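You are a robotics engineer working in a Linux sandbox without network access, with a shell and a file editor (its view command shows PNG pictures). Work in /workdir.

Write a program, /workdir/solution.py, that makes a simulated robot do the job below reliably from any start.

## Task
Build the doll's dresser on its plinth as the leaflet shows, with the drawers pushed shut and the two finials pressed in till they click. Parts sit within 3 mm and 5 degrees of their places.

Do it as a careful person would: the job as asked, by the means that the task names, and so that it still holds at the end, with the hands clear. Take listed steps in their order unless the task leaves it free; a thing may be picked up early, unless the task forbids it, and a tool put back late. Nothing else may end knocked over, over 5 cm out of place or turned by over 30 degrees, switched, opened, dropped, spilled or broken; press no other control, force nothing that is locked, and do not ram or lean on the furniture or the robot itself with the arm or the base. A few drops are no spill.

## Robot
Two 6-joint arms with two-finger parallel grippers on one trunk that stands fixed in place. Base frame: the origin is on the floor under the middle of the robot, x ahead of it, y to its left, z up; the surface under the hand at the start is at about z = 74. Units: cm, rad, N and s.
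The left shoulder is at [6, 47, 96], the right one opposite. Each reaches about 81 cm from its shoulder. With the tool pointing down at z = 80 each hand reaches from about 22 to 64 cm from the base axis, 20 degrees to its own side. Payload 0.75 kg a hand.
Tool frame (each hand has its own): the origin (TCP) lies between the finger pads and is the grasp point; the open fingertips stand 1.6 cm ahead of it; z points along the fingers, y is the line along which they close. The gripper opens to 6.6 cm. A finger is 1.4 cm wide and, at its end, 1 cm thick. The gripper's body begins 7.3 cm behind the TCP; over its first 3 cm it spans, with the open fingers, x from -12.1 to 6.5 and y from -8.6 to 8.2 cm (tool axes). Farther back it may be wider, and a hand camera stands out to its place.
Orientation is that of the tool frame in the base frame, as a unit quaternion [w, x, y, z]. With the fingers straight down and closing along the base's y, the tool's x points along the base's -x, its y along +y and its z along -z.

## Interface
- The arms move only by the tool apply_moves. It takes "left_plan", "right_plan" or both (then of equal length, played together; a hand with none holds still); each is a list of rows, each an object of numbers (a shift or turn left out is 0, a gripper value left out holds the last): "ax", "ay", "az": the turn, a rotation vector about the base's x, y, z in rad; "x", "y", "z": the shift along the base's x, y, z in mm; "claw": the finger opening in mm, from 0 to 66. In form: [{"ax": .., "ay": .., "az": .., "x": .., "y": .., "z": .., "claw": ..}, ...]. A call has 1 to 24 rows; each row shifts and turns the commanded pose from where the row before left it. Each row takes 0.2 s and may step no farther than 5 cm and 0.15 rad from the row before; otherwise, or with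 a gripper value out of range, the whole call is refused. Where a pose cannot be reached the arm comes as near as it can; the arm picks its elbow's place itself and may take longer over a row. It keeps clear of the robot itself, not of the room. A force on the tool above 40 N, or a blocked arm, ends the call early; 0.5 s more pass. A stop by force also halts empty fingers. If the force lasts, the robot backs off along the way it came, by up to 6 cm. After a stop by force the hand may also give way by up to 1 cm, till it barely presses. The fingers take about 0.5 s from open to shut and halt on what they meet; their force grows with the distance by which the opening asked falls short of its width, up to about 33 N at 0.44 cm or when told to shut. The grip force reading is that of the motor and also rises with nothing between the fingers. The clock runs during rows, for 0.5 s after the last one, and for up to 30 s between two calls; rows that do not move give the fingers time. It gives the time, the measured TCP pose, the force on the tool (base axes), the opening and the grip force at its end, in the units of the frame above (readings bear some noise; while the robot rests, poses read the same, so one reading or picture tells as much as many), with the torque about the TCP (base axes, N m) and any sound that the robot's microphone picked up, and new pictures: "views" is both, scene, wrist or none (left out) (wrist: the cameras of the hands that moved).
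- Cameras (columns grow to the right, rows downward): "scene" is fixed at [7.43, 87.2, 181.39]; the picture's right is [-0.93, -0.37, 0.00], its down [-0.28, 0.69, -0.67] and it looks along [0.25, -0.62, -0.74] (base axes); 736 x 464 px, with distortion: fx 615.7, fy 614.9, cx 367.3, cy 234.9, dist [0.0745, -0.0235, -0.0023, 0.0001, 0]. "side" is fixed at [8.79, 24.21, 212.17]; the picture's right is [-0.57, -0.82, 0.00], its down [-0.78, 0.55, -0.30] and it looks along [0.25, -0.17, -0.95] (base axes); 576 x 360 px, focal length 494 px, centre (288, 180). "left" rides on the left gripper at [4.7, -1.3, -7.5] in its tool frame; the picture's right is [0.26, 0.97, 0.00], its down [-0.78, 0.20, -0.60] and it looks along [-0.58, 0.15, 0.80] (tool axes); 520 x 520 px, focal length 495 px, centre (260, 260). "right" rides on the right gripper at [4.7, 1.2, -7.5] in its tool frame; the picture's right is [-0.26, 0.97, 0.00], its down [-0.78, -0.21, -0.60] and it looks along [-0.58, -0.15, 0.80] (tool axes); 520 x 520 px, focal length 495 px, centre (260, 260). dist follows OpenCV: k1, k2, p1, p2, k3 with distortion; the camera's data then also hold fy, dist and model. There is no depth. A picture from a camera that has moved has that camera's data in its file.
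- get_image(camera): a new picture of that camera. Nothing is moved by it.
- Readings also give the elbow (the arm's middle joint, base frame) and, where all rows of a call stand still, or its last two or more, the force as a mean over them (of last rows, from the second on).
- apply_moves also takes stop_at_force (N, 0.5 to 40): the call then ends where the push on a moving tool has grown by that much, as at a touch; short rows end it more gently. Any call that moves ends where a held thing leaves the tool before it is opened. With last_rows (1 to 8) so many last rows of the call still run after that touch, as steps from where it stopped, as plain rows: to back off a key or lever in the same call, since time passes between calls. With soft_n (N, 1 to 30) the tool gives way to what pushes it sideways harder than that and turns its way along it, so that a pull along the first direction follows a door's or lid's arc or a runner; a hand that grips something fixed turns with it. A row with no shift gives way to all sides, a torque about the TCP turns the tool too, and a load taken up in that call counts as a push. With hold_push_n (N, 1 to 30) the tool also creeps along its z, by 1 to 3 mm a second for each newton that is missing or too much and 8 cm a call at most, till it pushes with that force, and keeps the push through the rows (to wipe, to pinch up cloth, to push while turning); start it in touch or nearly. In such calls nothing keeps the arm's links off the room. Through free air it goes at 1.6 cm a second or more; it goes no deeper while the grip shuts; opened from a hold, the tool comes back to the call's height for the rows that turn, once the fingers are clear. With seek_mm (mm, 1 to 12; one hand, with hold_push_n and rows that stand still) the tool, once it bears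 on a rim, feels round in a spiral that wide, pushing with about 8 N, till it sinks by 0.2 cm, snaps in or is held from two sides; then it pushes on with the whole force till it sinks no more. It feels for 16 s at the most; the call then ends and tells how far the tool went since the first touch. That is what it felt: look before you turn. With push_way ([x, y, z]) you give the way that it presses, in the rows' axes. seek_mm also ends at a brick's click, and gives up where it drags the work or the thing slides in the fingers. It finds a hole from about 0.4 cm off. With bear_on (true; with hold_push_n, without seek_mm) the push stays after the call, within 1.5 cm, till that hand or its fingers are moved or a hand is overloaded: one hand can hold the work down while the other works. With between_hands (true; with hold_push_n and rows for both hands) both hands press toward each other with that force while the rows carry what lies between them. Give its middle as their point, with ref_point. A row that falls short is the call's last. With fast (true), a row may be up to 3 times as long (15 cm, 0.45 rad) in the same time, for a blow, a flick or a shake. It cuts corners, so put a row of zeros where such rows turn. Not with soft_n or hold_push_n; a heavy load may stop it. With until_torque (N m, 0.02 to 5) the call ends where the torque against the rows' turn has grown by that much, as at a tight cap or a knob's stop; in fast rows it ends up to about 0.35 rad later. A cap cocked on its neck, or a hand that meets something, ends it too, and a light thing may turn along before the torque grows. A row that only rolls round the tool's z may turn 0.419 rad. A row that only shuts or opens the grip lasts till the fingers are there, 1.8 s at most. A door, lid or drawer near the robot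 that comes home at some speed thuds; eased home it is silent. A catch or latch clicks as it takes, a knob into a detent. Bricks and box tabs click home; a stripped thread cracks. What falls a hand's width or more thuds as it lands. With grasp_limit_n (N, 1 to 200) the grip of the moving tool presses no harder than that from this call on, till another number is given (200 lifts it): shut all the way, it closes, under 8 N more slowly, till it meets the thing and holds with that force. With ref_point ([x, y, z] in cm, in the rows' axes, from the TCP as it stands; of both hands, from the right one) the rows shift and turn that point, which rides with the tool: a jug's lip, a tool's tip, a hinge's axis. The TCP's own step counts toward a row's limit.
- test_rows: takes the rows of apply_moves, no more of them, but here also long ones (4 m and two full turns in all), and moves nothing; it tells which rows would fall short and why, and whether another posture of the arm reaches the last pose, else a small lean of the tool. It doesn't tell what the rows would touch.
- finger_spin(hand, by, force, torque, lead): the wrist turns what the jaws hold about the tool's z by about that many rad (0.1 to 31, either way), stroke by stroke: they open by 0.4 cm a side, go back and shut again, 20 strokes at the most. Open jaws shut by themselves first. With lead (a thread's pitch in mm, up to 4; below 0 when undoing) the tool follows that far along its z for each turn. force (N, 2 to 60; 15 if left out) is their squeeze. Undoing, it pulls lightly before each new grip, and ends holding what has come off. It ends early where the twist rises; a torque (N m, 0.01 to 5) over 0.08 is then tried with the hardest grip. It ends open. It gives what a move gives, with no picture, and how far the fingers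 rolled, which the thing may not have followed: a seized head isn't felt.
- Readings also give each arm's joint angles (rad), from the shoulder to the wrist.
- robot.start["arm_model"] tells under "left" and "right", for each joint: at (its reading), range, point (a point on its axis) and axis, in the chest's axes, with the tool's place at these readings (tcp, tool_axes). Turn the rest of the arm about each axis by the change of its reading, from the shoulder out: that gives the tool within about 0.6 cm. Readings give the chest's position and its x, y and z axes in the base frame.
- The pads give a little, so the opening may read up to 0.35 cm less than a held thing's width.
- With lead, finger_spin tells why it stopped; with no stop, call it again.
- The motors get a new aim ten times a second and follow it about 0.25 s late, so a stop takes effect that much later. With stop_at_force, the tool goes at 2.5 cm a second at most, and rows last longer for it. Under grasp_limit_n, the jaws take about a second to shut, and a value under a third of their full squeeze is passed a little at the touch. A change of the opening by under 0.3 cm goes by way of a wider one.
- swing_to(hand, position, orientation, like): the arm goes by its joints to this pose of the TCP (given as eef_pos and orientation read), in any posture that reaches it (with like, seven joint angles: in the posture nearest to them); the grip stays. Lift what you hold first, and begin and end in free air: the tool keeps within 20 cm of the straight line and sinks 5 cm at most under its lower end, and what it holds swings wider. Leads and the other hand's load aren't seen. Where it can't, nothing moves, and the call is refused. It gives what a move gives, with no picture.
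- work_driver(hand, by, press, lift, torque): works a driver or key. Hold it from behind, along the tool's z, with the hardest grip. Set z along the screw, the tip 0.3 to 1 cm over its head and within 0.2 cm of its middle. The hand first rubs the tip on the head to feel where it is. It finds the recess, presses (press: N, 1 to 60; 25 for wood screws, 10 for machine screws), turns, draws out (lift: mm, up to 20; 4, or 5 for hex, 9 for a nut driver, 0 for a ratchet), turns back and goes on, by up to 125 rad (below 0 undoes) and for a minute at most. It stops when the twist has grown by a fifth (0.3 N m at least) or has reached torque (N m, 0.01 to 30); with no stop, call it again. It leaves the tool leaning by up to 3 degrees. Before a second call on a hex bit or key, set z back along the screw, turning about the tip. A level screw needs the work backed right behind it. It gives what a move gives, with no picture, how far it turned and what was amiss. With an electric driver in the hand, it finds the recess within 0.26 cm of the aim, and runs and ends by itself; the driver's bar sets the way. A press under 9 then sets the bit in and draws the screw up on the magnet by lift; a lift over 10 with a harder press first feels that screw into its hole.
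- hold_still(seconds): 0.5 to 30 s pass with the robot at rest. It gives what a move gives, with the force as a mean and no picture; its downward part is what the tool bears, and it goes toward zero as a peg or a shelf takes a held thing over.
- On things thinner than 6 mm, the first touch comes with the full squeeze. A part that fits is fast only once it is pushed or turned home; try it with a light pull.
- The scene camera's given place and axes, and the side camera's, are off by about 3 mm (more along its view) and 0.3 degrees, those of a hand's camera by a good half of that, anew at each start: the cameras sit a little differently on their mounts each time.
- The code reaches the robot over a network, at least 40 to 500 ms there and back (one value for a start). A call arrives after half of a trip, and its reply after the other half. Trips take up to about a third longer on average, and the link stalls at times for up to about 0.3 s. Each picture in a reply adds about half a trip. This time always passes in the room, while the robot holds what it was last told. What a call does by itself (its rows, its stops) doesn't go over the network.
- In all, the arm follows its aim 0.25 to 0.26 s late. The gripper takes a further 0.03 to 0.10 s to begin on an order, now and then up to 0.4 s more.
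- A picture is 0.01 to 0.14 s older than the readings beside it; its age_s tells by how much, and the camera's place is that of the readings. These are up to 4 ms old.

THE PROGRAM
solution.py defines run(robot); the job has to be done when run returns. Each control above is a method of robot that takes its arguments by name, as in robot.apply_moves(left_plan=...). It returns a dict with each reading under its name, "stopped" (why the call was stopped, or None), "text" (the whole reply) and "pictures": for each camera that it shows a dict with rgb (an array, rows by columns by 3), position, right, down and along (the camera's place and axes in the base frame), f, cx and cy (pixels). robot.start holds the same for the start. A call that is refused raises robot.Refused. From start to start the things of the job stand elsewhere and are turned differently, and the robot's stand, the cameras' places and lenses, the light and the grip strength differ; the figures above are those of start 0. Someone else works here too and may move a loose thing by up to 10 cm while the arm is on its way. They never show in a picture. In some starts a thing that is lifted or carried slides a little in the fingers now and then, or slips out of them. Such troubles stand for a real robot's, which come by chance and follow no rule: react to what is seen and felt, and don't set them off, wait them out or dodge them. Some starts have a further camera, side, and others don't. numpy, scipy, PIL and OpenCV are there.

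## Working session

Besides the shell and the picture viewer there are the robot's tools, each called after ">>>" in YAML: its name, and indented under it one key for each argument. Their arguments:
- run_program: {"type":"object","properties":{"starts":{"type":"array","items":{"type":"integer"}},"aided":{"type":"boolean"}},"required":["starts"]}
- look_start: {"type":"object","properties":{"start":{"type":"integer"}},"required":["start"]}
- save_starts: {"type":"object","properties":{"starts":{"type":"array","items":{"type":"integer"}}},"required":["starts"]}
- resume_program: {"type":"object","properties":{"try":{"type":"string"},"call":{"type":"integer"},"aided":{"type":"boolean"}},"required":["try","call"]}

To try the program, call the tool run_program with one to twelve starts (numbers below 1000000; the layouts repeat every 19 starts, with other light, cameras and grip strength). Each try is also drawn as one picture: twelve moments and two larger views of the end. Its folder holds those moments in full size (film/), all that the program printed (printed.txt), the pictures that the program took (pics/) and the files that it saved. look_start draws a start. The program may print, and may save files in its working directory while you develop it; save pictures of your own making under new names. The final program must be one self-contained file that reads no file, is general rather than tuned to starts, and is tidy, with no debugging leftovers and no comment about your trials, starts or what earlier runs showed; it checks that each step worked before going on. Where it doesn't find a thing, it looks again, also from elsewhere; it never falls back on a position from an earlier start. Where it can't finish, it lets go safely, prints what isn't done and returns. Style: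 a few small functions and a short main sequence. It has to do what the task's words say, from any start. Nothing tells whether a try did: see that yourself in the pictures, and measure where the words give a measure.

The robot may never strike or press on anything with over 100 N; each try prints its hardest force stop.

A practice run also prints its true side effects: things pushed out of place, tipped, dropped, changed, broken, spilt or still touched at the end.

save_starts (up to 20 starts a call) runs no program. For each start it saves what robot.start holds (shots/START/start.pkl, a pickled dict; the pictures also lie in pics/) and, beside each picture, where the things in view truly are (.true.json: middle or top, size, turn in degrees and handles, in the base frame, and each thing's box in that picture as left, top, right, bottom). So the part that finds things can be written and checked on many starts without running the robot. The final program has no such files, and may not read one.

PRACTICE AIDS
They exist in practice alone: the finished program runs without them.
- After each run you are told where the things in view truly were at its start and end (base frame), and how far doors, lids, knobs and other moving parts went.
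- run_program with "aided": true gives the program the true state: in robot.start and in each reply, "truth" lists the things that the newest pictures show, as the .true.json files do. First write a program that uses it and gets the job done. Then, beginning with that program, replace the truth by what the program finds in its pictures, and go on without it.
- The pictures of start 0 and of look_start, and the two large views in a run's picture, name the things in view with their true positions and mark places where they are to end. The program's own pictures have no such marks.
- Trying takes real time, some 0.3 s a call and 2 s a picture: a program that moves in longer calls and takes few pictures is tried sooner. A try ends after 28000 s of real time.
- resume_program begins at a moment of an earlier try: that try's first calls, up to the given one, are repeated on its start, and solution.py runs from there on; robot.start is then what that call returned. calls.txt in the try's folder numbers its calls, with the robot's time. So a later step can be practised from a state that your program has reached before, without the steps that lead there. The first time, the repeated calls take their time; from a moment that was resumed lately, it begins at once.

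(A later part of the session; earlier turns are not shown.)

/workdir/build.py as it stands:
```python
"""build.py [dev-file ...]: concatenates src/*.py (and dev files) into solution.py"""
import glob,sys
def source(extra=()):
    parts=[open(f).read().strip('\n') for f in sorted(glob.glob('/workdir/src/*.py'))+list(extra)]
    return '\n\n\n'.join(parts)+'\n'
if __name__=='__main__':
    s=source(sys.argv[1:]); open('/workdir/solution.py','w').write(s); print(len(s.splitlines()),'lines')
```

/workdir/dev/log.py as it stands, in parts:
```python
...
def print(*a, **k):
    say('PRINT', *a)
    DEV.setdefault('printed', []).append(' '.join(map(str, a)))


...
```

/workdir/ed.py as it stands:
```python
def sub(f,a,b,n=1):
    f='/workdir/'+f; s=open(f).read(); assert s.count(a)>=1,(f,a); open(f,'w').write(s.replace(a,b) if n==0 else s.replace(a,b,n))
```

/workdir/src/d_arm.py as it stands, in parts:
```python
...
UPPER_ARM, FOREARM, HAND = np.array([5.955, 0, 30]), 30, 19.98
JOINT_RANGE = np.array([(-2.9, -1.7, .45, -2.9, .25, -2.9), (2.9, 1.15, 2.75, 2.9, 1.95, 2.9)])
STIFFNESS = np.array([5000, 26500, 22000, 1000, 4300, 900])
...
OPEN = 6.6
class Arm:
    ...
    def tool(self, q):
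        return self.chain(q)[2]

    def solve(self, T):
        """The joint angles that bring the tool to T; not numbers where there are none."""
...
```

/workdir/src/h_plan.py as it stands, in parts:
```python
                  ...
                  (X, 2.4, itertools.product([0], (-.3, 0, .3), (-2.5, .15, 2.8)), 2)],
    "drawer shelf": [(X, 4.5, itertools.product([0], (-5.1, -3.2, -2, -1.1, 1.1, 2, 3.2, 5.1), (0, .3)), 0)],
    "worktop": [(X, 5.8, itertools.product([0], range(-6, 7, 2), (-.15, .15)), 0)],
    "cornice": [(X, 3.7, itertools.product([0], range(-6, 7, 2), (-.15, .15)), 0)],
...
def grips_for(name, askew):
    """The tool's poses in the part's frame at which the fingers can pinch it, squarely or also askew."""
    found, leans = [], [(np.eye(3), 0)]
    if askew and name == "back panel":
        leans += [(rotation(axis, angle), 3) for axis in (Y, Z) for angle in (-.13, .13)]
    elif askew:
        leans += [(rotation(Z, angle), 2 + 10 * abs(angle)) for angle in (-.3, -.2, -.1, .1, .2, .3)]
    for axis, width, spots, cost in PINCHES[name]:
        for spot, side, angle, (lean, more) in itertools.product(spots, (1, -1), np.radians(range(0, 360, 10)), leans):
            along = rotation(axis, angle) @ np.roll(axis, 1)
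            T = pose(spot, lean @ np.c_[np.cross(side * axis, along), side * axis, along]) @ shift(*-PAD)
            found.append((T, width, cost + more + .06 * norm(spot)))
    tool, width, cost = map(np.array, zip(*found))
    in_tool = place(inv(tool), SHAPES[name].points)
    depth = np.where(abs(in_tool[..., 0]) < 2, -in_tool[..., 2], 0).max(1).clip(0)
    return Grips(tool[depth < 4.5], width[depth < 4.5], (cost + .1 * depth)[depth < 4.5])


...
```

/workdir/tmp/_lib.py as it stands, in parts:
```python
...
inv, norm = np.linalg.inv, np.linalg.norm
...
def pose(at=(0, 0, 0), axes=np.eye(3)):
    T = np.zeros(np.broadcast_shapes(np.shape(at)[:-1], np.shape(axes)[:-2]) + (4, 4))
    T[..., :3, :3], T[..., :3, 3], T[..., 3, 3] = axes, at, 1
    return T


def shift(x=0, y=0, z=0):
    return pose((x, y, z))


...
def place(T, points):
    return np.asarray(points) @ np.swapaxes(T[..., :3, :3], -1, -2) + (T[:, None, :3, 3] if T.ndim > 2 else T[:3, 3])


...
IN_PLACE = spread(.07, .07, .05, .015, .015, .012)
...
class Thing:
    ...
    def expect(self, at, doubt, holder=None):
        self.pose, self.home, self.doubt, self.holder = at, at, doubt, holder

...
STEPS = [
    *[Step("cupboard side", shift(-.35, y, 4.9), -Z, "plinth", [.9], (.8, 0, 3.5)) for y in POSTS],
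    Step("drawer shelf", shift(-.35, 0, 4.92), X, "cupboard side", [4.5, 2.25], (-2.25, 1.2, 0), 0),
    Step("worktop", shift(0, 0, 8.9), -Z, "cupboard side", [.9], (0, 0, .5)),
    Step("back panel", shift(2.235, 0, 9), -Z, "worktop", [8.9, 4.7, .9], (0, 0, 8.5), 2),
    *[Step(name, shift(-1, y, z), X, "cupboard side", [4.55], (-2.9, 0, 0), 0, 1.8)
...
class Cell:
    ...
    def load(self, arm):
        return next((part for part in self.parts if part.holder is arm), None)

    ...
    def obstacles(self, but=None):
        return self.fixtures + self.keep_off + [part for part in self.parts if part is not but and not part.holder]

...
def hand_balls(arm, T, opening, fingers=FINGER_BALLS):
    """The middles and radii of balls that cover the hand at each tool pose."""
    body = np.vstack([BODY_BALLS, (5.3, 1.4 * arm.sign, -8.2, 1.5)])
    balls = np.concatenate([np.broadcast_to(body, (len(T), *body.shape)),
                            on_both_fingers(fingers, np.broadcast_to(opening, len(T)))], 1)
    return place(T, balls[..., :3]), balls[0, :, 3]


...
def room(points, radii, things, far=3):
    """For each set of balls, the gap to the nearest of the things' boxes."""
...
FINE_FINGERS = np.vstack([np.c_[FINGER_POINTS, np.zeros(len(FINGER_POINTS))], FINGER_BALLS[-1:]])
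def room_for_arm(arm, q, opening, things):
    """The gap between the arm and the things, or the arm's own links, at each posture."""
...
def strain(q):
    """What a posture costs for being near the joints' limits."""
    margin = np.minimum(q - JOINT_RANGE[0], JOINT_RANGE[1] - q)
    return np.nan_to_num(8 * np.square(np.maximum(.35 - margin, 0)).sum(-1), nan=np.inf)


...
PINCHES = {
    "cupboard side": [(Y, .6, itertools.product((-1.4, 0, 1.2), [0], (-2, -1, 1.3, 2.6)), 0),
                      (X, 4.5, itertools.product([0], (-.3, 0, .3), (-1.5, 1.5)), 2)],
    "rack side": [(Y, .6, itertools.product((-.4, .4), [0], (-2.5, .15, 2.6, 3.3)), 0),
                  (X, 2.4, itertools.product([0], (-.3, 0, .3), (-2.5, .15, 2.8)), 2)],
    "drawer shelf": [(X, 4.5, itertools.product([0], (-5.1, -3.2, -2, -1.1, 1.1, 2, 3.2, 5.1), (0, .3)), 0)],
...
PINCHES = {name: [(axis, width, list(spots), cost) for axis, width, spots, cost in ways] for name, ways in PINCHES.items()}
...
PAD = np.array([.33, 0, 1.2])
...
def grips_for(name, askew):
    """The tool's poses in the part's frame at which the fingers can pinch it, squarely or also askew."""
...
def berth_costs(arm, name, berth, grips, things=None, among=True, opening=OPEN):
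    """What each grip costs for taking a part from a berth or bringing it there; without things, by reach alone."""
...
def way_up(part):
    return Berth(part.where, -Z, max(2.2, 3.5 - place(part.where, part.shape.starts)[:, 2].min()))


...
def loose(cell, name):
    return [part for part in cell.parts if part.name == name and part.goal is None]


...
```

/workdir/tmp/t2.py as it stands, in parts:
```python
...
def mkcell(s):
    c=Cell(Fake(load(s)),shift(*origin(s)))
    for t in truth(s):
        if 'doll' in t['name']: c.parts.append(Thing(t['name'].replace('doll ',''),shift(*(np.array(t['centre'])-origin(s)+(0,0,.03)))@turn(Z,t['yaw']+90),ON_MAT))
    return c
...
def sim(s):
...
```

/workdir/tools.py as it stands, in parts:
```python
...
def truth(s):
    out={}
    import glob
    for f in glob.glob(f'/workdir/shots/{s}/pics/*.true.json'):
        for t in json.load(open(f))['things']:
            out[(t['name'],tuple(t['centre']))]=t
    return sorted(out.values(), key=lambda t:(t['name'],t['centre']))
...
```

```bash
cd /workdir && ls runs/010_start4 | head -20; grep -n '=== STEP\|real' runs/010_start4/log.txt; sed -n '/=== STEP 6/,/=== STEP 7/p' runs/010_start4/log.txt | cut -c1-200
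```

```text
calls.txt
film
film.png
log.txt
look001.pkl
look002.pkl
look003.pkl
look004.pkl
look005.pkl
look006.pkl
look007.pkl
look008.pkl
look009.pkl
look010.pkl
look011.pkl
look012.pkl
look013.pkl
look014.pkl
look015.pkl
look016.pkl
5:[6 19s] === STEP 0 cupboard side
34:[35 79s] === STEP 1 cupboard side
59:[60 125s] === STEP 2 cupboard side
84:[84 165s] === STEP 3 drawer shelf
125:[122 240s] === STEP 4 worktop
152:[150 296s] === STEP 5 back panel
190:[183 356s] === STEP 6 red drawer
232:[227 462s] === STEP 7 red drawer
266:[266 542s] === STEP 8 blue drawer
313:[321 667s] === STEP 9 blue drawer
363:[379 789s] === STEP 10 rack side
391:[410 853s] === STEP 11 rack side
416:[435 896s] === STEP 12 plate shelf
466:[486 998s] real 1949 cpu 109
[183 356s] === STEP 6 red drawer
[183 356s] take red drawer at [-9.41 18.03  1.54] left w5.5 at [-1.2  0.   0.5] z[ 0.5   0.   -0.87] cam[0.9 0.  0.5]
[189 378s]  look40 l -0.5 +1.5 -1.3|-0.6 +0.1 +0.3 all 249/485 MISSED red drawer 77/308
[189 378s]      red drawer 77/308 at [-9.41 17.92  1.54] [ 0.5 -1.7 93.3] changed -0.0 -1.1 +0.1|+1.4 -0.4 +2.9 true-est +0.1 +1.8 -0.4 yaw 90 tilt 0
[189 378s]    MISHAP in take the red drawer is not where it was
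[189 378s] PRINT red drawer: the red drawer is not where it was
[189 378s] recover 
[189 378s] look_down_on -7 22
[191 389s]  look41 l -0.7 +0.3 +0.8|+0.2 +0.1 +0.1 all 841/956
[191 389s] take red drawer at [-9.38 18.09  1.53] left w5.5 at [-1.2  0.   0.5] z[ 0.5   0.   -0.87] cam[0.9 0.  0.5]
[193 394s]  look42 l +0.2 -1.0 -0.5|-0.0 -0.0 +0.0 all 407/463
[193 394s]      red drawer 230/283 at [-9.4  18.13  1.52] [-0.5  0.1 90.5] changed -0.2 +0.4 -0.1|+0.0 -0.0 +0.2 true-est -0.0 -0.3 -0.2 yaw 90 tilt 0
[194 397s]        l move +2.1 +10.0 -17.0 miss -0.4 -2.0 +0.8|-0.2 +0.1 +0.0 F [1.6, -2.0, 3.9] open 6.58/0.0 
[195 398s]        l move +0.4 +2.4 -1.7 miss +0.3 -1.1 +0.2|-0.2 +0.0 -0.1 F [1.0, -1.4, 2.5] open 6.58/0.0 
[196 400s]        l move -0.3 +8.0 -12.4 miss -0.7 -1.0 +0.4|-0.0 +0.2 -0.2 F [0.4, -0.9, 4.5] open 6.58/0.1 
[198 405s]        l move -0.0 +0.0 +35.3 miss -0.6 +0.5 +0.1|+0.1 +0.0 +0.1 F [-0.7, 0.7, -5.3] open 5.39/33.1 
[198 405s] fit_in red drawer to [-1.  -3.1  3. ]
[203 420s]  look43 l +0.6 +0.6 -0.2|+0.5 +0.0 -0.4 r -1.7 +1.7 -1.6|-0.5 +0.0 +0.5 all 1068/1200
[203 420s]      red drawer 382/424 togo 5.85 off -58.0 +0.5 -1.2|+0.3 -0.9 -0.6 changed +0.1 +0.2 +0.4|-0.3 +1.0 -0.3 true-est -1.2 +0.4 +1.1 yaw 0 tilt 1
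[204 423s]        l move +8.2 -0.7 +1.5 miss -1.3 +0.5 -1.4|+0.2 +0.0 -0.0 F [-6.3, 8.0, 1.6] open 5.39/32.8 
[205 425s]        l move +1.3 -0.5 +1.4 miss -0.3 -0.9 -0.0|+0.1 -0.1 -0.1 F [-0.7, 0.5, -2.9] open 5.39/33.2 
[206 426s]        l move +9.8 +0.9 +0.0 miss -1.0 -0.3 -0.9|-0.1 +0.3 -0.3 F [-7.5, 7.5, 1.8] open 5.39/32.8 
[208 426s]  look44 l -0.1 -0.1 +0.2|-0.1 +0.3 +0.5 r -0.1 +0.4 +0.1|+0.0 -0.0 +0.0 all 1004/1179
[208 426s]      red drawer 314/372 togo 4.21 off -41.7 -0.3 -0.9|-0.2 +0.5 +0.3 changed -0.1 +0.0 +0.0|+0.0 +0.1 -0.1 true-est -0.4 +0.2 +0.8 yaw 0 tilt 1
[209 431s]        l move +23.6 +0.4 +0.7 miss -0.7 +0.1 -0.2|+0.1 +0.0 -0.3 F [-5.0, 4.8, 3.8] open 5.39/33.8 
[211 431s]  look45 l +0.0 -0.1 -0.3|+0.0 +0.2 +0.0 r -0.2 +0.2 +0.1|+0.0 -0.0 +0.0 all 929/1144
[211 431s]      red drawer 175/227 togo 1.86 off -18.4 -0.1 -0.3|+0.1 -1.1 -0.2 changed +0.4 -0.0 -0.0|+0.0 +1.4 +0.0 true-est -1.7 -0.0 +0.3 yaw -1 tilt 1
[211 431s] let_go 
[213 436s]        l move -5.7 -0.1 +10.5 miss +0.3 +1.1 -1.1|+0.0 +0.2 -0.0 F [5.9, -6.7, -5.6] open 6.48/0.2 
[214 438s]        l move -10.9 -0.1 +20.2 miss +0.0 -0.5 -1.9|-0.1 -0.0 -0.0 F [6.5, -7.2, -5.0] open 6.48/0.1 
[214 438s] seat 
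[216 438s]  look46 l +0.4 +0.5 +1.1|+0.2 -0.3 -0.0 r +0.0 +0.2 +0.1|-0.0 +0.1 +0.0 all 1217/1384
[216 438s]      red drawer 270/317 togo 2.00 off -19.3 -0.1 -1.2|-0.1 +0.3 -0.5 changed -0.8 -0.0 -0.8|-0.2 +1.4 -0.3 true-est +0.2 -0.0 +0.1 yaw -1 tilt 0
[216 438s] press red drawer 0.5
[221 453s]  look47 l -1.1 -1.7 -0.7|-0.5 -0.5 -0.3 r +0.8 -1.5 -0.7|-0.2 +0.2 -0.1 all 1014/1171
[221 453s]      red drawer 73/138 togo 1.94 off -18.9 +0.0 -2.6|-2.0 -0.4 -0.7 changed +0.1 +0.2 -1.5|-1.9 -0.7 -0.2 true-est +0.0 -0.2 +1.6 yaw -1 tilt 0
[222 455s]        l move +11.1 +1.8 +0.2 miss -1.6 -0.0 -1.0|+0.1 -0.0 -0.1 F [-5.6, 6.1, 4.6] open 0.0/23.6 
[223 456s]        l move +1.6 +0.0 +1.0 miss -0.8 +0.5 -1.0|+0.2 +0.1 +0.2 F [-2.1, 2.9, -4.6] open 0.0/24.4 
[224 460s]        l move +26.8 -0.9 +3.9 miss -0.9 -0.3 +0.3|+0.2 +0.1 -0.2 F [-6.7, 6.8, 5.3] open 0.0/24.1 push 0.5
[225 462s]        l move -15.1 +0.3 -0.3 miss -0.1 -0.9 -0.9|+0.2 +0.4 +0.0 F [5.4, -7.0, -7.5] open 0.0/24.0 
[227 462s]  look48 l -0.4 +0.5 -0.2|-0.1 +0.1 -0.1 r +0.4 -0.1 -0.0|-0.0 -0.0 -0.1 all 954/1064
[227 462s]      red drawer 22/32 togo -0.04 off +1.0 -0.7 -2.3|-1.6 -0.6 -0.8 changed +1.0 -0.6 +0.4|+0.4 -0.2 -0.1 true-est +0.1 +0.4 +1.2 yaw 0 tilt 0
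[227 462s] === STEP 7 red drawer
```

```bash
cd /workdir && sed -n '/=== STEP 12/,$p' runs/010_start4/log.txt | cut -c1-220 | head -120
```

```text
[435 896s] === STEP 12 plate shelf
[435 896s] take plate shelf at [-17.5 -18.2   1.1] right w2.4 at [ 0.  -5.   0.3] z[ 0.    0.34 -0.94] cam[ 0.  -0.9 -0.3]
[438 905s]  look84 r +2.6 -1.1 -1.0|-0.1 -0.0 -0.4 all 1011/1075
[438 905s]      plate shelf 215/222 at [-17.54 -18.2    1.1 ] [ 0.1  0.  -0. ] changed -0.4 +0.0 +0.0|+0.1 +0.0 -0.0 true-est +0.4 -0.0 -0.0 yaw 0 tilt 0
[439 907s]        r move -3.6 +6.8 -19.1 miss -0.6 -1.1 -0.5|-0.3 +0.3 -0.1 F [-5.3, -6.7, 2.5] open 3.35/0.1 
[440 909s]        r move +0.6 +6.2 -13.5 miss -0.3 -0.7 -0.7|-0.2 +0.3 -0.1 F [-5.4, -7.3, 2.9] open 3.35/0.1 
[442 914s]        r move +0.0 +0.0 +27.0 miss -0.5 +0.1 -1.3|-0.1 +0.2 +0.3 F [-1.2, -1.4, -6.3] open 2.29/33.3 
[442 914s] hand_over 
[445 922s]  look85 r +0.2 -0.2 +0.9|-0.0 -0.0 +0.0 all 480/574
[445 922s]      plate shelf 129/159 at [-13.13 -21.21   8.46] [ 13.2  67.6 -41.2] changed -1.8 -0.0 +0.1|+0.1 -0.2 +0.1 true-est +0.3 -0.9 +0.4 yaw -39 tilt 67
[445 922s] take plate shelf at [-13.13 -21.21   8.46] left w0.6 at [-0.6  0.   0. ] z[ 0.98 -0.17  0.  ] cam[-0.2 -1.   0. ]
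[449 930s]  look86 l -0.0 -0.1 -2.3|+0.3 -0.1 -0.2 r -0.5 -0.4 -1.1|-0.2 +0.2 -0.0 all 1230/1403
[449 930s]      plate shelf 332/353 at [-13.19 -21.29   8.35] [ 12.8  67.4 -41.4] changed +0.3 -0.0 -0.3|+0.3 +0.1 -0.1 true-est +0.9 -0.1 -0.5 yaw -39 tilt 67
[450 933s]        l move +1.1 -11.3 -13.3 miss +0.7 +0.2 -0.9|+0.2 -0.2 -0.0 F [-6.8, 8.7, 0.4] open 1.57/0.1 
[451 935s]        l move +0.6 -8.0 -11.9 miss +1.6 -0.2 +0.0|+0.2 -0.3 +0.2 F [-6.4, 9.6, 2.5] open 1.57/0.0 
[452 936s]        l move -1.6 +0.2 -0.0 miss +0.3 -0.6 -0.1|+0.3 -0.2 +0.0 F [5.9, -8.6, -2.4] open 1.57/0.1 
[455 942s]        r move +6.1 -9.0 +5.2 miss -0.2 +1.2 +0.2|-0.0 +0.1 -0.2 F [-0.5, 0.6, -5.6] open 3.38/0.1 
[456 944s]        r move +11.7 -17.2 +9.9 miss +0.0 +0.5 +0.3|+0.2 +0.0 +0.1 F [-2.5, 0.1, -4.8] open 3.38/0.0 
[456 944s] fit_in plate shelf to [ 0.8   0.   12.15]
[464 974s]  look87 l +0.7 +0.9 +1.5|+0.1 -0.4 +0.1 r -0.2 +1.1 +1.3|-0.1 -0.3 +0.3 all 762/959
[464 974s]      plate shelf 128/182 togo 3.69 off -36.6 +0.2 -1.7|+0.8 +0.4 +0.4 changed +0.4 -0.0 +1.5|-0.2 -0.1 +0.1 true-est +1.0 +0.5 -0.8 yaw 0 tilt 1
[465 977s]        l move +8.1 -0.0 +1.5 miss -1.9 +0.6 -2.7|+0.7 +0.9 +0.1 F [-5.5, 4.4, 3.8] open 0.47/33.5 
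[466 978s]        l move +1.9 -0.6 +2.7 miss -1.0 +0.1 -2.4|+0.6 +0.6 +0.3 F [-3.4, 2.8, 3.9] open 0.47/33.1 
[467 979s]        l move +1.0 -0.1 +2.4 miss -1.1 -0.6 -1.2|+0.5 +0.3 +0.1 F [-0.2, -2.1, 0.0] open 0.47/32.9 
[468 981s]        l move +10.6 +0.6 +1.2 miss -1.6 +0.1 -2.7|+0.3 +0.7 +0.1 F [-4.8, 5.0, 5.5] open 0.47/33.4 
[470 981s]  look88 l +0.0 -0.1 +0.1|+0.0 -0.2 -0.0 r +0.2 +0.1 -0.2|-0.0 +0.0 +0.0 all 783/944
[470 981s]      plate shelf 106/163 togo 2.08 off -20.5 -0.1 -3.0|+0.4 +0.5 -0.1 changed -0.0 +0.0 +0.1|+0.1 +0.2 +0.0 true-est -0.1 +0.7 -0.6 yaw 0 tilt 1
[471 984s]        l move +4.0 +0.1 +2.8 miss -1.7 +0.8 -2.6|+0.3 +0.6 +0.2 F [-2.4, 2.8, -0.8] open 0.47/33.2 
[472 985s]        l move +1.7 -0.8 +2.6 miss -1.3 +0.4 -2.1|+0.2 +0.5 +0.2 F [-2.9, 3.5, -0.3] open 0.47/32.9 
[473 986s]        l move +1.3 -0.4 +2.1 miss -0.6 +1.0 -1.8|+0.2 +0.4 +0.3 F [-2.6, 2.4, -0.5] open 0.47/32.6 
[474 988s]        l move +10.1 -1.0 +1.8 miss -0.9 +0.9 -1.2|+0.1 +0.3 +0.3 F [-4.9, 3.8, 2.9] open 0.47/33.2 
[476 988s]  look89 l -0.3 -0.5 -0.5|-0.0 +0.1 -0.1 r -0.5 +0.4 -0.1|-0.0 -0.0 +0.0 all 691/850 MISSED rack side 17/65 MISSED rack side 13/44
[476 988s]      plate shelf 140/153 togo 0.92 off -8.8 +1.5 -1.7|+0.3 +0.0 +0.4 changed -0.3 +0.0 -0.1|+0.3 -0.3 +0.2 true-est +0.6 -0.3 -0.7 yaw 0 tilt 1
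[477 991s]        l move +8.8 -1.3 +1.7 miss -1.2 +1.2 -2.1|+0.3 +0.5 +0.2 F [-5.6, 5.3, 3.3] open 0.47/33.1 
[479 991s]  look90 l -0.3 -0.8 +3.5|-0.2 -0.5 -0.1 r +0.1 -0.2 -0.2|-0.0 +0.0 +0.0 all 386/798 MISSED back panel 8/99 MISSED rack side 10/67 MISSED rack side 9/60
[479 991s]      plate shelf 128/157 togo 0.19 off -1.7 -0.9 +1.4|-0.1 +0.2 +0.1 changed +1.1 -0.0 -0.2|-0.1 -0.0 -0.2 true-est +1.7 +1.8 -3.9 yaw 0 tilt 1
[479 991s] let_go 
[481 996s]        l move -11.8 +2.1 +0.1 miss +1.2 +0.3 -0.5|+0.1 -0.0 +0.4 F [5.4, -5.2, -8.5] open 1.58/0.1 
[482 998s]        l move -22.7 +3.9 +0.2 miss +0.7 +0.3 -0.5|+0.2 +0.4 +0.2 F [4.8, -4.3, -7.9] open 1.58/0.0 
[482 998s] seat 
[484 998s]  look91 l +0.4 +1.1 -2.5|+0.1 +0.5 +0.2 r +0.1 +0.1 -0.1|-0.0 +0.0 -0.0 all 664/1097 MISSED plate shelf 10/219
[484 998s]      plate shelf 10/219 togo 0.19 off -0.8 -1.2 +1.0|-0.4 +0.1 -0.8 changed +0.4 -0.0 -0.3|-0.3 -0.1 -0.9 true-est -16.7 +1.9 -25.6 yaw -3 tilt 0
[484 998s]    MISHAP in seat the plate shelf is not in its joints
[484 998s] PRINT plate shelf: the plate shelf is not in its joints
[484 998s] recover 
[484 998s] seat 
[486 998s]  look92 l +0.1 +0.1 +0.0|-0.0 +0.1 +0.0 r +0.1 +0.1 -0.1|-0.0 +0.0 -0.0 all 656/1096 MISSED plate shelf 8/217
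[486 998s]      plate shelf 8/217 togo 0.19 off -0.7 -1.0 +1.5|-0.1 +0.2 -0.8 changed +0.1 +0.2 +0.5|+0.3 +0.1 -0.0 true-est -16.7 +1.7 -26.1 yaw -3 tilt 0
[486 998s]    MISHAP in seat the plate shelf is not in its joints
[486 998s] PRINT plate shelf: the plate shelf is not in its joints
[486 998s] real 1949 cpu 109
```

View /workdir/start0/pics/000_scene.png

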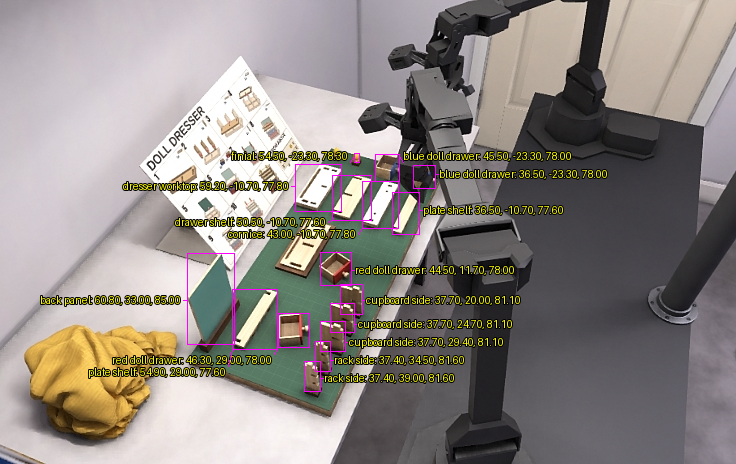

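```bash
cd /workdir && cat > tmp/t21.py <<'E'
import sys,os; sys.path.insert(0,'/workdir'); sys.path.insert(0,'/workdir/tmp'); os.environ['OMP_NUM_THREADS']='1'
from t2 import *
s=6
c=mkcell(s)
for step in STEPS[:4]:
    p=loose(c,step.name)[0]; p.expect(step.goal,IN_PLACE); p.goal=step.goal
p=loose(c,'worktop')[0]
g=grips_for('worktop',True); berth=way_up(p); things=c.obstacles(but=p)
for arm in c.arms:
    at=berth.pose@g.tool
    ok=np.isfinite(berth_costs(arm,'worktop',berth,g))
    print(arm.name,len(ok),np.isfinite(strain(arm.solve(at))).sum(),ok.sum())
    for k in np.flatnonzero(ok):
        q=arm.solve(at[k])[None]
        gaps={t.name+str(i):room_for_arm(arm,q,OPEN,[t])[0] for i,t in enumerate(things+[p])}
        print(place(g.tool[k],PAD).round(2),g.tool[k][:3,2].round(2),g.tool[k][:3,0].round(1),{a:round(b,2) for a,b in gaps.items() if b<.3})
E
python3 tmp/t21.py | cut -c1-200 | head -70
```

```text
left 5936 0 0
right 5936 0 0
```

```bash
cd /workdir && cat > tmp/t21.py <<'E'
import sys,os; sys.path.insert(0,'/workdir'); sys.path.insert(0,'/workdir/tmp'); os.environ['OMP_NUM_THREADS']='1'
from t2 import *
for s in (6,18,0):
    c=mkcell(s); print(s,[a.base[:3,3] for a in c.arms], c.robot.start['chest position'])
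c=mkcell(6)
p=loose(c,'worktop')[0]
g=grips_for('worktop',True); berth=way_up(p)
at=berth.pose@g.tool
arm=c.arms[1]
w=at[:,:3,3]-HAND*at[:,:3,2]-arm.base[:3,3]
d=norm(w,axis=1)
for k in np.argsort(d)[:12]: print(d[k].round(1),place(g.tool[k],PAD).round(2),g.tool[k][:3,2].round(2),g.tool[k][:3,0].round(1),arm.solve(at[k]))
print([ (t['name'],t['centre']) for t in truth(6)])
E
python3 tmp/t21.py | cut -c1-900 | head -70
```

```text
6 [array([-53. ,  29.5,  19.5]), array([-53. , -64.5,  19.5])] [-0.0, -0.0, 96.0]
18 [array([-53.01,  39.49,  19.5 ]), array([-53.01, -54.51,  19.5 ])] [-0.01, -0.01, 96.0]
0 [array([-48.01,  39.49,  19.49]), array([-48.01, -54.51,  19.49])] [-0.01, -0.01, 95.99]
57.5 [ 0.   -6.    0.15] [ 0.28  0.9  -0.34] [0.1 0.3 0.9] [nan nan nan nan nan nan]
57.5 [ 0.   -6.    0.15] [ 0.28  0.9  -0.34] [-0.1 -0.3 -0.9] [nan nan nan nan nan nan]
57.6 [ 0.   -6.   -0.15] [ 0.28  0.9  -0.34] [0.1 0.3 0.9] [nan nan nan nan nan nan]
57.6 [ 0.   -6.   -0.15] [ 0.28  0.9  -0.34] [-0.1 -0.3 -0.9] [nan nan nan nan nan nan]
57.7 [ 0.   -6.    0.15] [ 0.29  0.94 -0.17] [-0.1 -0.2 -1. ] [nan nan nan nan nan nan]
57.7 [ 0.   -6.   -0.15] [ 0.29  0.94 -0.17] [-0.1 -0.2 -1. ] [nan nan nan nan nan nan]
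57.7 [ 0.   -6.    0.15] [ 0.29  0.94 -0.17] [0.1 0.2 1. ] [nan nan nan nan nan nan]
57.8 [ 0.   -6.   -0.15] [ 0.29  0.94 -0.17] [0.1 0.2 1. ] [nan nan nan nan nan nan]
57.9 [ 0.   -6.    0.15] [ 0.26  0.83 -0.5 ] [0.1 0.5 0.9] [nan nan nan nan nan nan]
57.9 [ 0.   -6.   -0.15] [ 0.26  0.83 -0.5 ] [0.1 0.5 0.9] [nan nan nan nan nan nan]
58.0 [ 0.   -6.    0.15] [ 0.26  0.83 -0.5 ] [-0.1 -0.5 -0.9] [nan nan nan nan nan nan]
58.1 [ 0.   -6.   -0.15] [ 0.26  0.83 -0.5 ] [-0.1 -0.5 -0.9] [nan nan nan nan nan nan]
[('back panel', [65.8, 43.0, 85.0]), ('blue doll drawer', [41.5, -13.3, 78.0]), ('blue doll drawer', [50.5, -13.3, 78.0]), ('cornice', [48.0, -0.7, 77.8]), ('cupboard side', [42.7, 30.0, 81.1]), ('cupboard side', [42.7, 34.7, 81.1]), ('cupboard side', [42.7, 39.4, 81.1]), ('drawer shelf', [55.5, -0.7, 77.6]), ('dresser worktop', [64.2, -0.7, 77.8]), ('finial', [59.5, -13.3, 78.3]), ('plate shelf', [41.5, -0.7, 77.6]), ('plate shelf', [59.9, 39.0, 77.6]), ('rack side', [42.4, 44.5, 81.6]), ('rack side', [42.4, 49.0, 81.6]), ('red doll drawer', [47.7, 14.1, 78.0]), ('red doll drawer', [49.7, 45.7, 78.0])]
```

```bash
cd /workdir && cat > tmp/t21.py <<'E'
import sys,os; sys.path.insert(0,'/workdir'); sys.path.insert(0,'/workdir/tmp'); os.environ['OMP_NUM_THREADS']='1'
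from t2 import *
import lib
c=mkcell(6)
m=c.robot.start['arm_model']['right']
print(m if not isinstance(m,dict) else {k:(v if k!='joints' else [j['range'] for j in v]) for k,v in m.items()})
p=loose(c,'worktop')[0]
g=grips_for('worktop',True); berth=way_up(p)
at=berth.pose@g.tool
arm=c.arms[1]
JOINT_RANGE[1,1]=2; JOINT_RANGE[0,2]=0
q=arm.solve(at)
ok=np.flatnonzero(np.isfinite(q).all(1))
for k in ok[np.argsort(q[ok,1])][:40:2]: print(place(g.tool[k],PAD).round(2),g.tool[k][:3,2].round(2),g.tool[k][:3,0].round(1),q[k], room_for_arm(arm,q[k][None],OPEN,c.obstacles()).round(2))
E
python3 tmp/t21.py | cut -c1-1200 | head -70
```

```text
{'at': [0.93462, 0.42202, 0.0, 1.13254, 0.0007, 1.61076, 0.92747], 'range': [[-3.05433, 3.05433], [-1.81514, 1.22173], [0.0, 0.0], [0.03491, 3.10669], [-3.05433, 3.05433], [-1.8326, 2.19911], [-3.05433, 3.05433]], 'point': [[6.0, -47.0, -4.81], [6.0, -47.0, 0.0], [6.0, -47.0, 0.0], [16.53, -32.75, 24.93], [28.41, -16.66, 25.25], [34.35, -8.62, 25.41], [34.2, -8.81, 14.94]], 'axis': [[0.0, 0.0, 1.0], [-0.8043, 0.5942, 0.0], [0.0, 0.0, 0.0], [-0.8043, 0.5942, 0.0], [0.5941, 0.8042, 0.0162], [-0.8043, 0.5942, 0.0008], [-0.0148, -0.0187, -0.9997]], 'slides': [False, False, False, False, False, False, False], 'tcp': [34.07, -8.99, 5.44], 'tool_axes': [[-0.9999, -0.0061, 0.0141], [-0.0064, 0.9998, -0.0186], [-0.014, -0.0187, -0.9997]]}
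[ 0.   -6.    0.15] [ 0.26  0.83 -0.5 ] [-0.1 -0.5 -0.9] [ 0.41  1.21  0.78  1.24  0.77 -1.65] [0.07]
[ 0.   -6.   -0.15] [ 0.26  0.83 -0.5 ] [-0.1 -0.5 -0.9] [ 0.41  1.22  0.77  1.24  0.77 -1.65] [0.05]
[ 0.   -6.    0.15] [ 0.23  0.73 -0.64] [0.2 0.6 0.8] [0.43 1.22 0.66 0.9  0.81 1.81] [0.06]
[ 0.   -6.    0.15] [ 0.23  0.73 -0.64] [-0.2 -0.6 -0.8] [ 0.44  1.23  0.63  0.88  0.83 -1.3 ] [0.06]
[ 0.   -6.    0.15] [ 0.28  0.9  -0.34] [-0.1 -0.3 -0.9] [ 0.39  1.24  0.83  1.56  0.81 -1.95] [-1.51]
[ 0.   -6.    0.15] [ 0.28  0.9  -0.34] [0.1 0.3 0.9] [0.38 1.25 0.84 1.57 0.82 1.18] [-5.24]
[ 0.   -4.    0.15] [ 0.26  0.83 -0.5 ] [0.1 0.5 0.9] [0.44 1.26 0.7  1.21 0.76 1.55] [-2.58]
[ 0.   -4.   -0.15] [ 0.26  0.83 -0.5 ] [-0.1 -0.5 -0.9] [ 0.44  1.27  0.67  1.19  0.76 -1.56] [-1.03]
[ 0.   -4.    0.15] [ 0.28  0.9  -0.34] [-0.1 -0.3 -0.9] [ 0.42  1.28  0.75  1.53  0.79 -1.88] [-1.51]
[ 0.   -4.    0.15] [ 0.28  0.9  -0.34] [0.1 0.3 0.9] [0.42 1.29 0.75 1.54 0.79 1.24] [-5.24]
[ 0.   -4.   -0.15] [ 0.23  0.73 -0.64] [0.2 0.6 0.8] [0.46 1.3  0.52 0.84 0.84 1.91] [-0.31]
[ 0.   -6.    0.15] [ 0.17  0.85 -0.5 ] [-0.1 -0.5 -0.9] [ 0.39  1.31  0.58  1.15  0.91 -1.58] [-0.14]
[ 0.   -6.    0.15] [ 0.29  0.94 -0.17] [-0.1 -0.2 -1. ] [ 0.37  1.31  0.82  1.8   0.91 -2.15] [-1.73]
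[ 0.   -6.   -0.15] [ 0.17  0.85 -0.5 ] [-0.1 -0.5 -0.9] [ 0.39  1.31  0.57  1.15  0.91 -1.58] [-0.37]
[ 0.   -4.   -0.15] [ 0.23  0.73 -0.64] [-0.2 -0.6 -0.8] [ 0.47  1.32  0.46  0.81  0.86 -1.19] [-1.22]
[ 0.   -2.    0.15] [ 0.26  0.83 -0.5 ] [0.1 0.5 0.9] [0.47 1.32 0.56 1.14 0.76 1.66] [-3.]
[ 0.   -2.    0.15] [ 0.26  0.83 -0.5 ] [-0.1 -0.5 -0.9] [ 0.47  1.33  0.53  1.11  0.76 -1.45] [-1.29]
[ 0.   -6.    0.15] [-0. -0. -1.] [ 0.2  1.  -0. ] [ 0.6   1.33  0.2  -0.    1.62  2.37] [-0.53]
[ 0.   -6.    0.15] [ 0. -0. -1.] [ 0.  1. -0.] [ 0.6   1.33  0.2  -0.    1.62  2.17] [-0.54]
[ 0.   -6.    0.15] [ 0. -0. -1.] [-0.2  1.  -0. ] [ 0.6   1.33  0.2  -0.    1.62  1.97] [-0.35]
```

```bash
cd /workdir && cat > tmp/t21.py <<'E'
import sys,os; sys.path.insert(0,'/workdir'); sys.path.insert(0,'/workdir/tmp'); os.environ['OMP_NUM_THREADS']='1'
from t2 import *
import lib
c=mkcell(6)
for step in STEPS[:4]:
    p=loose(c,step.name)[0]; p.expect(step.goal,IN_PLACE); p.goal=step.goal
p=loose(c,'worktop')[0]
PINCHES['worktop']=[(X,5.8,list(itertools.product([0],(-6.6,-6.3,-6),(0,.15,.3))),0)]
g=grips_for('worktop',True); berth=way_up(p)
at=berth.pose@g.tool
arm=c.arms[1]
JOINT_RANGE[1,1]=1.23
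q=arm.solve(at)
ok=np.flatnonzero(np.isfinite(q).all(1))
for k in ok[np.argsort(q[ok,1])][:60]:
    r=room_for_arm(arm,q[k][None],OPEN,c.obstacles(but=p))[0], room_for_arm(arm,q[k][None],OPEN,[p])[0]
    if min(r)>0: print(place(g.tool[k],PAD).round(2),g.tool[k][:3,2].round(2),g.tool[k][:3,0].round(1),q[k].round(3), np.round(r,2))
import glob
for d in sorted(glob.glob('runs/010*')):
    m=pickle.load(open(d+'/moves.pkl','rb'))
    L=[(a[0],a[1][1],a[2][1]) for x in m if x[0]=='look' for a in x[1]]
    for n in ('left','right'):
        A=np.array([l[1:] for l in L if l[0]==n]); print(d,n,A[:,0].max(),A[A[:,0].argmax(),1].round(3),A[:,1].mean().round(3))
E
python3 tmp/t21.py | cut -c1-1200 | head -70
```

```text
[ 0.  -6.6  0.3] [ 0.26  0.83 -0.5 ] [-0.1 -0.5 -0.9] [ 0.4   1.19  0.81  1.25  0.77 -1.67] [0.12 0.07]
[ 0.   -6.6   0.15] [ 0.26  0.83 -0.5 ] [-0.1 -0.5 -0.9] [ 0.4   1.2   0.81  1.25  0.77 -1.67] [0.01 0.07]
[ 0.  -6.3  0.3] [ 0.26  0.83 -0.5 ] [-0.1 -0.5 -0.9] [ 0.41  1.2   0.79  1.24  0.77 -1.66] [0.29 0.07]
[ 0.  -6.6  0.3] [ 0.23  0.73 -0.64] [0.2 0.6 0.8] [0.42 1.2  0.7  0.92 0.81 1.78] [0.23 0.06]
[ 0.   -6.3   0.15] [ 0.26  0.83 -0.5 ] [-0.1 -0.5 -0.9] [ 0.41  1.2   0.79  1.24  0.77 -1.66] [0.18 0.07]
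[ 0.   -6.6   0.15] [ 0.23  0.73 -0.64] [0.2 0.6 0.8] [0.42 1.21 0.7  0.92 0.81 1.78] [0.12 0.06]
[ 0.  -6.   0.3] [ 0.26  0.83 -0.5 ] [-0.1 -0.5 -0.9] [ 0.41  1.21  0.78  1.24  0.77 -1.65] [0.47 0.07]
[ 0.  -6.3  0. ] [ 0.26  0.83 -0.5 ] [-0.1 -0.5 -0.9] [ 0.41  1.21  0.79  1.25  0.77 -1.66] [0.08 0.07]
[ 0.  -6.6  0.3] [ 0.23  0.73 -0.64] [-0.2 -0.6 -0.8] [ 0.43  1.21  0.67  0.89  0.82 -1.33] [0.83 0.06]
[ 0.  -6.3  0.3] [ 0.23  0.73 -0.64] [0.2 0.6 0.8] [0.43 1.21 0.68 0.91 0.81 1.79] [0.29 0.06]
[ 0.   -6.    0.15] [ 0.26  0.83 -0.5 ] [-0.1 -0.5 -0.9] [ 0.41  1.21  0.78  1.24  0.77 -1.65] [0.35 0.07]
[ 0.   -6.6   0.15] [ 0.23  0.73 -0.64] [-0.2 -0.6 -0.8] [ 0.43  1.21  0.67  0.9   0.82 -1.33] [0.76 0.06]
[ 0.   -6.3   0.15] [ 0.23  0.73 -0.64] [0.2 0.6 0.8] [0.43 1.21 0.68 0.91 0.81 1.79] [0.14 0.06]
[ 0. -6.  0.] [ 0.26  0.83 -0.5 ] [-0.1 -0.5 -0.9] [ 0.41  1.21  0.78  1.24  0.77 -1.65] [0.2  0.07]
[ 0.  -6.6  0. ] [ 0.23  0.73 -0.64] [-0.2 -0.6 -0.8] [ 0.43  1.22  0.66  0.9   0.82 -1.33] [0.63 0.06]
[ 0.  -6.3  0.3] [ 0.23  0.73 -0.64] [-0.2 -0.6 -0.8] [ 0.43  1.22  0.65  0.89  0.82 -1.31] [0.93 0.06]
[ 0.  -6.   0.3] [ 0.23  0.73 -0.64] [0.2 0.6 0.8] [0.43 1.22 0.67 0.9  0.81 1.81] [0.29 0.06]
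[ 0.   -6.3   0.15] [ 0.23  0.73 -0.64] [-0.2 -0.6 -0.8] [ 0.43  1.22  0.65  0.89  0.82 -1.32] [0.78 0.06]
[ 0.   -6.    0.15] [ 0.23  0.73 -0.64] [0.2 0.6 0.8] [0.43 1.22 0.67 0.9  0.81 1.81] [0.14 0.06]
[ 0.  -6.3  0. ] [ 0.23  0.73 -0.64] [-0.2 -0.6 -0.8] [ 0.43  1.23  0.65  0.89  0.82 -1.32] [0.63 0.06]
[ 0.  -6.   0.3] [ 0.23  0.73 -0.64] [-0.2 -0.6 -0.8] [ 0.44  1.23  0.63  0.88  0.83 -1.3 ] [0.83 0.06]
runs/010_start0 left 0.995 0.004 -0.001
runs/010_start0 right 1.136 0.001 -0.005
runs/010_start2 left 1.014 0.006 0.006
runs/010_start2 right 1.044 0.002 0.003
runs/010_start4 left 1.028 -0.0 -0.002
runs/010_start4 right 0.997 0.001 -0.002
runs/010_start7 left 1.105 0.006 0.004
runs/010_start7 right 1.044 -0.001 0.002
```

```bash
cd /workdir && python3 - <<'E'
from ed import sub
sub('src/d_arm.py','(2.9, 1.15, 2.75','(2.9, 1.23, 2.75')
sub('src/h_plan.py','"worktop": [(X, 5.8, itertools.product([0], range(-6, 7, 2), (-.15, .15)), 0)]','"worktop": [(X, 5.8, itertools.product([0], range(-6, 7, 2), (-.15, .2)), 0)]')
E
cat > tmp/t22.py <<'E'
import sys,os; sys.path.insert(0,'/workdir'); sys.path.insert(0,'/workdir/tmp'); os.environ['OMP_NUM_THREADS']='1'
import t2
from t2 import *
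def f(a):
    s,short=a
    old=list(STEPS); STEPS[3]=STEPS[3]._replace(short=short); del STEPS[5:]
    t2.ALL=True
    r=sim(s); STEPS[:]=old
    return f'short {short}\n'+'\n'.join(r.split('\n')[3:])
import multiprocessing
with multiprocessing.Pool(2) as P:
    for r in P.imap(f,[(s,sh) for s in (18,6,3,0,4) for sh in (0,1.3)]): print(r,flush=True)
E
python3 tmp/t22.py | cut -c1-300
```

```text
short 0
18 3 drawer shelf  0.0  FAIL the drawer shelf cannot be gripped as it lies (3s)
18 4 worktop       8.2 R[5.8 @0,-6.0,.2 z.2,.7,-.6] (14s)
short 1.3
18 3 drawer shelf  0.0  FAIL the drawer shelf cannot be gripped as it lies (4s)
18 4 worktop       8.2 R[5.8 @0,-6.0,.2 z.2,.7,-.6] (13s)
short 0
6 3 drawer shelf  9.0 L[4.5 @0,2.0,.3 z0,-.6,-.8] >hand> R[4.5 @0,-5.1,0 z0,-.6,.8] >hand> L[4.5 @0,2.0,.3 z0,-.3,-.9] (1s)
6 4 worktop       10.4 R[5.8 @0,-6.0,.2 z.2,.7,-.6] >hand> L[5.8 @0,0,.2 z0,-.8,-.6] (9s)
short 1.3
6 3 drawer shelf  9.0 L[4.5 @0,2.0,.3 z0,-.6,-.8] >hand> R[4.5 @0,-5.1,0 z0,-.6,.8] >hand> L[4.5 @0,2.0,.3 z0,-.3,-.9] (0s)
6 4 worktop       10.4 R[5.8 @0,-6.0,.2 z.2,.7,-.6] >hand> L[5.8 @0,0,.2 z0,-.8,-.6] (9s)
short 0
3 3 drawer shelf  8.2 L[4.5 @0,1.1,.3 z0,-.6,-.8] >hand> R[4.5 @0,-5.1,.3 z0,10,-.2] >hand> L[4.5 @0,2.0,.3 z0,-.3,-.9] (1s)
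3 4 worktop       4.3 R[5.8 @0,-6.0,.2 z0,.6,-.8] >hand> L[5.8 @0,0,.2 z0,-.9,-.5] (0s)
short 1.3
3 3 drawer shelf  8.2 L[4.5 @0,1.1,.3 z0,-.6,-.8] >hand> R[4.5 @0,-5.1,.3 z0,10,-.2] >hand> L[4.5 @0,2.0,.3 z0,-.3,-.9] (1s)
3 4 worktop       4.3 R[5.8 @0,-6.0,.2 z0,.6,-.8] >hand> L[5.8 @0,0,.2 z0,-.9,-.5] (0s)
short 0
0 3 drawer shelf  5.2 R[4.5 @0,-5.1,.3 z0,.2,-10] >down [-17.   2.] up[0. 0. 1.]> L[4.5 @0,2.0,.3 z0,-.2,-10] (1s)
0 4 worktop       2.5 R[5.8 @0,-4.0,.2 z0,.8,-.6] (0s)
short 1.3
0 3 drawer shelf  5.0 R[4.5 @0,-5.1,.3 z0,.2,-10] >down [-17.   2.] up[0. 0. 1.]> L[4.5 @0,2.0,.3 z0,-.2,-10] (1s)
0 4 worktop       2.5 R[5.8 @0,-4.0,.2 z0,.8,-.6] (0s)
short 0
4 3 drawer shelf  0.6 L[4.5 @0,2.0,.3 z0,-.3,-.9] (0s)
4 4 worktop       1.7 L[5.8 @0,0,.2 z0,-.6,-.8] (0s)
short 1.3
4 3 drawer shelf  0.6 L[4.5 @0,2.0,.3 z0,-.3,-.9] (0s)
4 4 worktop       1.7 L[5.8 @0,0,.2 z0,-.6,-.8] (0s)
```

```bash
cd /workdir && cat > tmp/t21.py <<'E'
import sys,os; sys.path.insert(0,'/workdir'); sys.path.insert(0,'/workdir/tmp'); os.environ['OMP_NUM_THREADS']='1'
from t2 import *
c=mkcell(18)
for step in STEPS[:3]:
    p=loose(c,step.name)[0]; p.expect(step.goal,IN_PLACE); p.goal=step.goal
p=loose(c,'drawer shelf')[0]; step=STEPS[3]
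JOINT_RANGE[0,2]=.2
arm=c.arms[0]
rows=[]
for y in (1.1,1.5,2,2.5,3.2,4,5.1):
  for z in (0,.3,.45):
    for a in range(0,50,4):
      for side in (1,-1):
        along=np.array([0,-np.sin(np.radians(a)),-np.cos(np.radians(a))])
        T=pose((0,y,z),np.c_[np.cross(side*X,along),side*X,along])@shift(*-PAD)
        W=[shift(-b)@step.goal@T for b in (0,1.3,2,3,4,5)]
        d=[norm(w[:3,3]-HAND*w[:3,2]-arm.base[:3,3]) for w in W[:2]]
        pts,rad=hand_balls(arm,np.array(W),4.5,FINE_FINGERS)
        g=room(pts,rad,c.obstacles(but=p)).min()
        if g>0.02: rows.append((d[0],d[1],y,z,a,side,g))
for r in sorted(rows)[:25]: print(np.round(r,2))
E
python3 tmp/t21.py | cut -c1-1200 | head -70
```

```text
[59.98 58.84  1.5   0.3  28.    1.    0.04]
[59.99 58.85  1.5   0.45 28.    1.    0.16]
[60.17 59.03  1.1   0.3  28.    1.    0.15]
[60.18 59.04  1.1   0.45 28.    1.    0.16]
[60.2  59.07  2.5   0.45 24.    1.    0.04]
[60.43 59.3   2.    0.3  24.    1.    0.15]
[60.44 59.31  2.    0.45 24.    1.    0.22]
[60.65 59.52  1.5   0.   24.    1.    0.18]
[60.67 59.55  1.5   0.3  24.    1.    0.46]
[60.68 59.56  1.5   0.45 24.    1.    0.57]
[60.84 59.72  1.1   0.   24.    1.    0.17]
[60.87 59.75  1.1   0.3  24.    1.    0.17]
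[60.88 59.76  1.1   0.45 24.    1.    0.17]
[60.9  59.78  2.5   0.3  20.    1.    0.21]
[60.92 59.8   2.5   0.45 20.    1.    0.36]
[61.09 59.97  1.5   0.45 20.   -1.    0.07]
[61.13 60.01  2.    0.   20.    1.    0.32]
[61.15 60.04  2.    0.3  20.    1.    0.52]
[61.17 60.05  2.    0.45 20.    1.    0.6 ]
[61.27 60.16  1.1   0.3  20.   -1.    0.17]
[61.29 60.17  1.1   0.45 20.   -1.    0.17]
[61.3  60.19  3.2   0.3  16.    1.    0.13]
[61.32 60.2   3.2   0.45 16.    1.    0.13]
[61.38 60.27  1.5   0.   20.    1.    0.53]
[61.4  60.29  1.5   0.3  20.    1.    0.59]
```

```bash
cd /workdir && python3 - <<'E'
from ed import sub
sub('src/h_plan.py','np.radians(range(0, 360, 10)), leans)','np.radians(range(0, 360, 6)), leans)')
sub('src/h_plan.py','(-5.1, -3.2, -2, -1.1, 1.1, 2, 3.2, 5.1), (0, .3))','(-5.1, -3.2, -2, -1.5, 1.5, 2, 3.2, 5.1), (0, .3))')
E
sed -i 's/for s in (18,6,3,0,4) for sh in (0,1.3)/for s in (18,6,3,0,4,7) for sh in (1.3,)/' tmp/t22.py; python3 tmp/t22.py | cut -c1-300
```

```text
short 1.3
18 3 drawer shelf  5.5 R[4.5 @0,-5.1,.3 z0,.7,-.7] >hand> L[4.5 @0,1.5,.3 z0,-.4,-.9] (1s)
18 4 worktop       8.1 R[5.8 @0,-6.0,.2 z.1,.7,-.7] (24s)
short 1.3
6 3 drawer shelf  5.2 R[4.5 @0,-5.1,.3 z0,.7,-.7] >hand> L[4.5 @0,1.5,.3 z0,-.4,-.9] (1s)
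6 4 worktop       10.6 R[5.8 @0,-6.0,.2 z.3,.8,-.5] >hand> L[5.8 @0,0,.2 z0,-.7,-.7] (17s)
short 1.3
3 3 drawer shelf  5.0 R[4.5 @0,-5.1,.3 z0,.7,-.7] >hand> L[4.5 @0,1.5,.3 z0,-.4,-.9] (1s)
3 4 worktop       4.3 R[5.8 @0,-6.0,.2 z0,.7,-.7] >hand> L[5.8 @0,0,.2 z0,-.8,-.6] (1s)
short 1.3
0 3 drawer shelf  4.8 R[4.5 @0,-3.2,.3 z0,.3,-10] >down [-17.   2.] up[0. 0. 1.]> L[4.5 @0,1.5,.3 z0,-.2,-10] (1s)
0 4 worktop       2.4 R[5.8 @0,-4.0,.2 z0,.7,-.7] (0s)
short 1.3
4 3 drawer shelf  0.5 L[4.5 @0,1.5,.3 z0,-.4,-.9] (1s)
4 4 worktop       1.6 L[5.8 @0,0,.2 z0,-.7,-.7] (0s)
short 1.3
7 3 drawer shelf  5.1 R[4.5 @0,-5.1,.3 z0,.7,-.7] >hand> L[4.5 @0,1.5,.3 z0,-.4,-.9] (1s)
7 4 worktop       1.4 R[5.8 @0,-2.0,.2 z0,.7,-.7] (0s)
```

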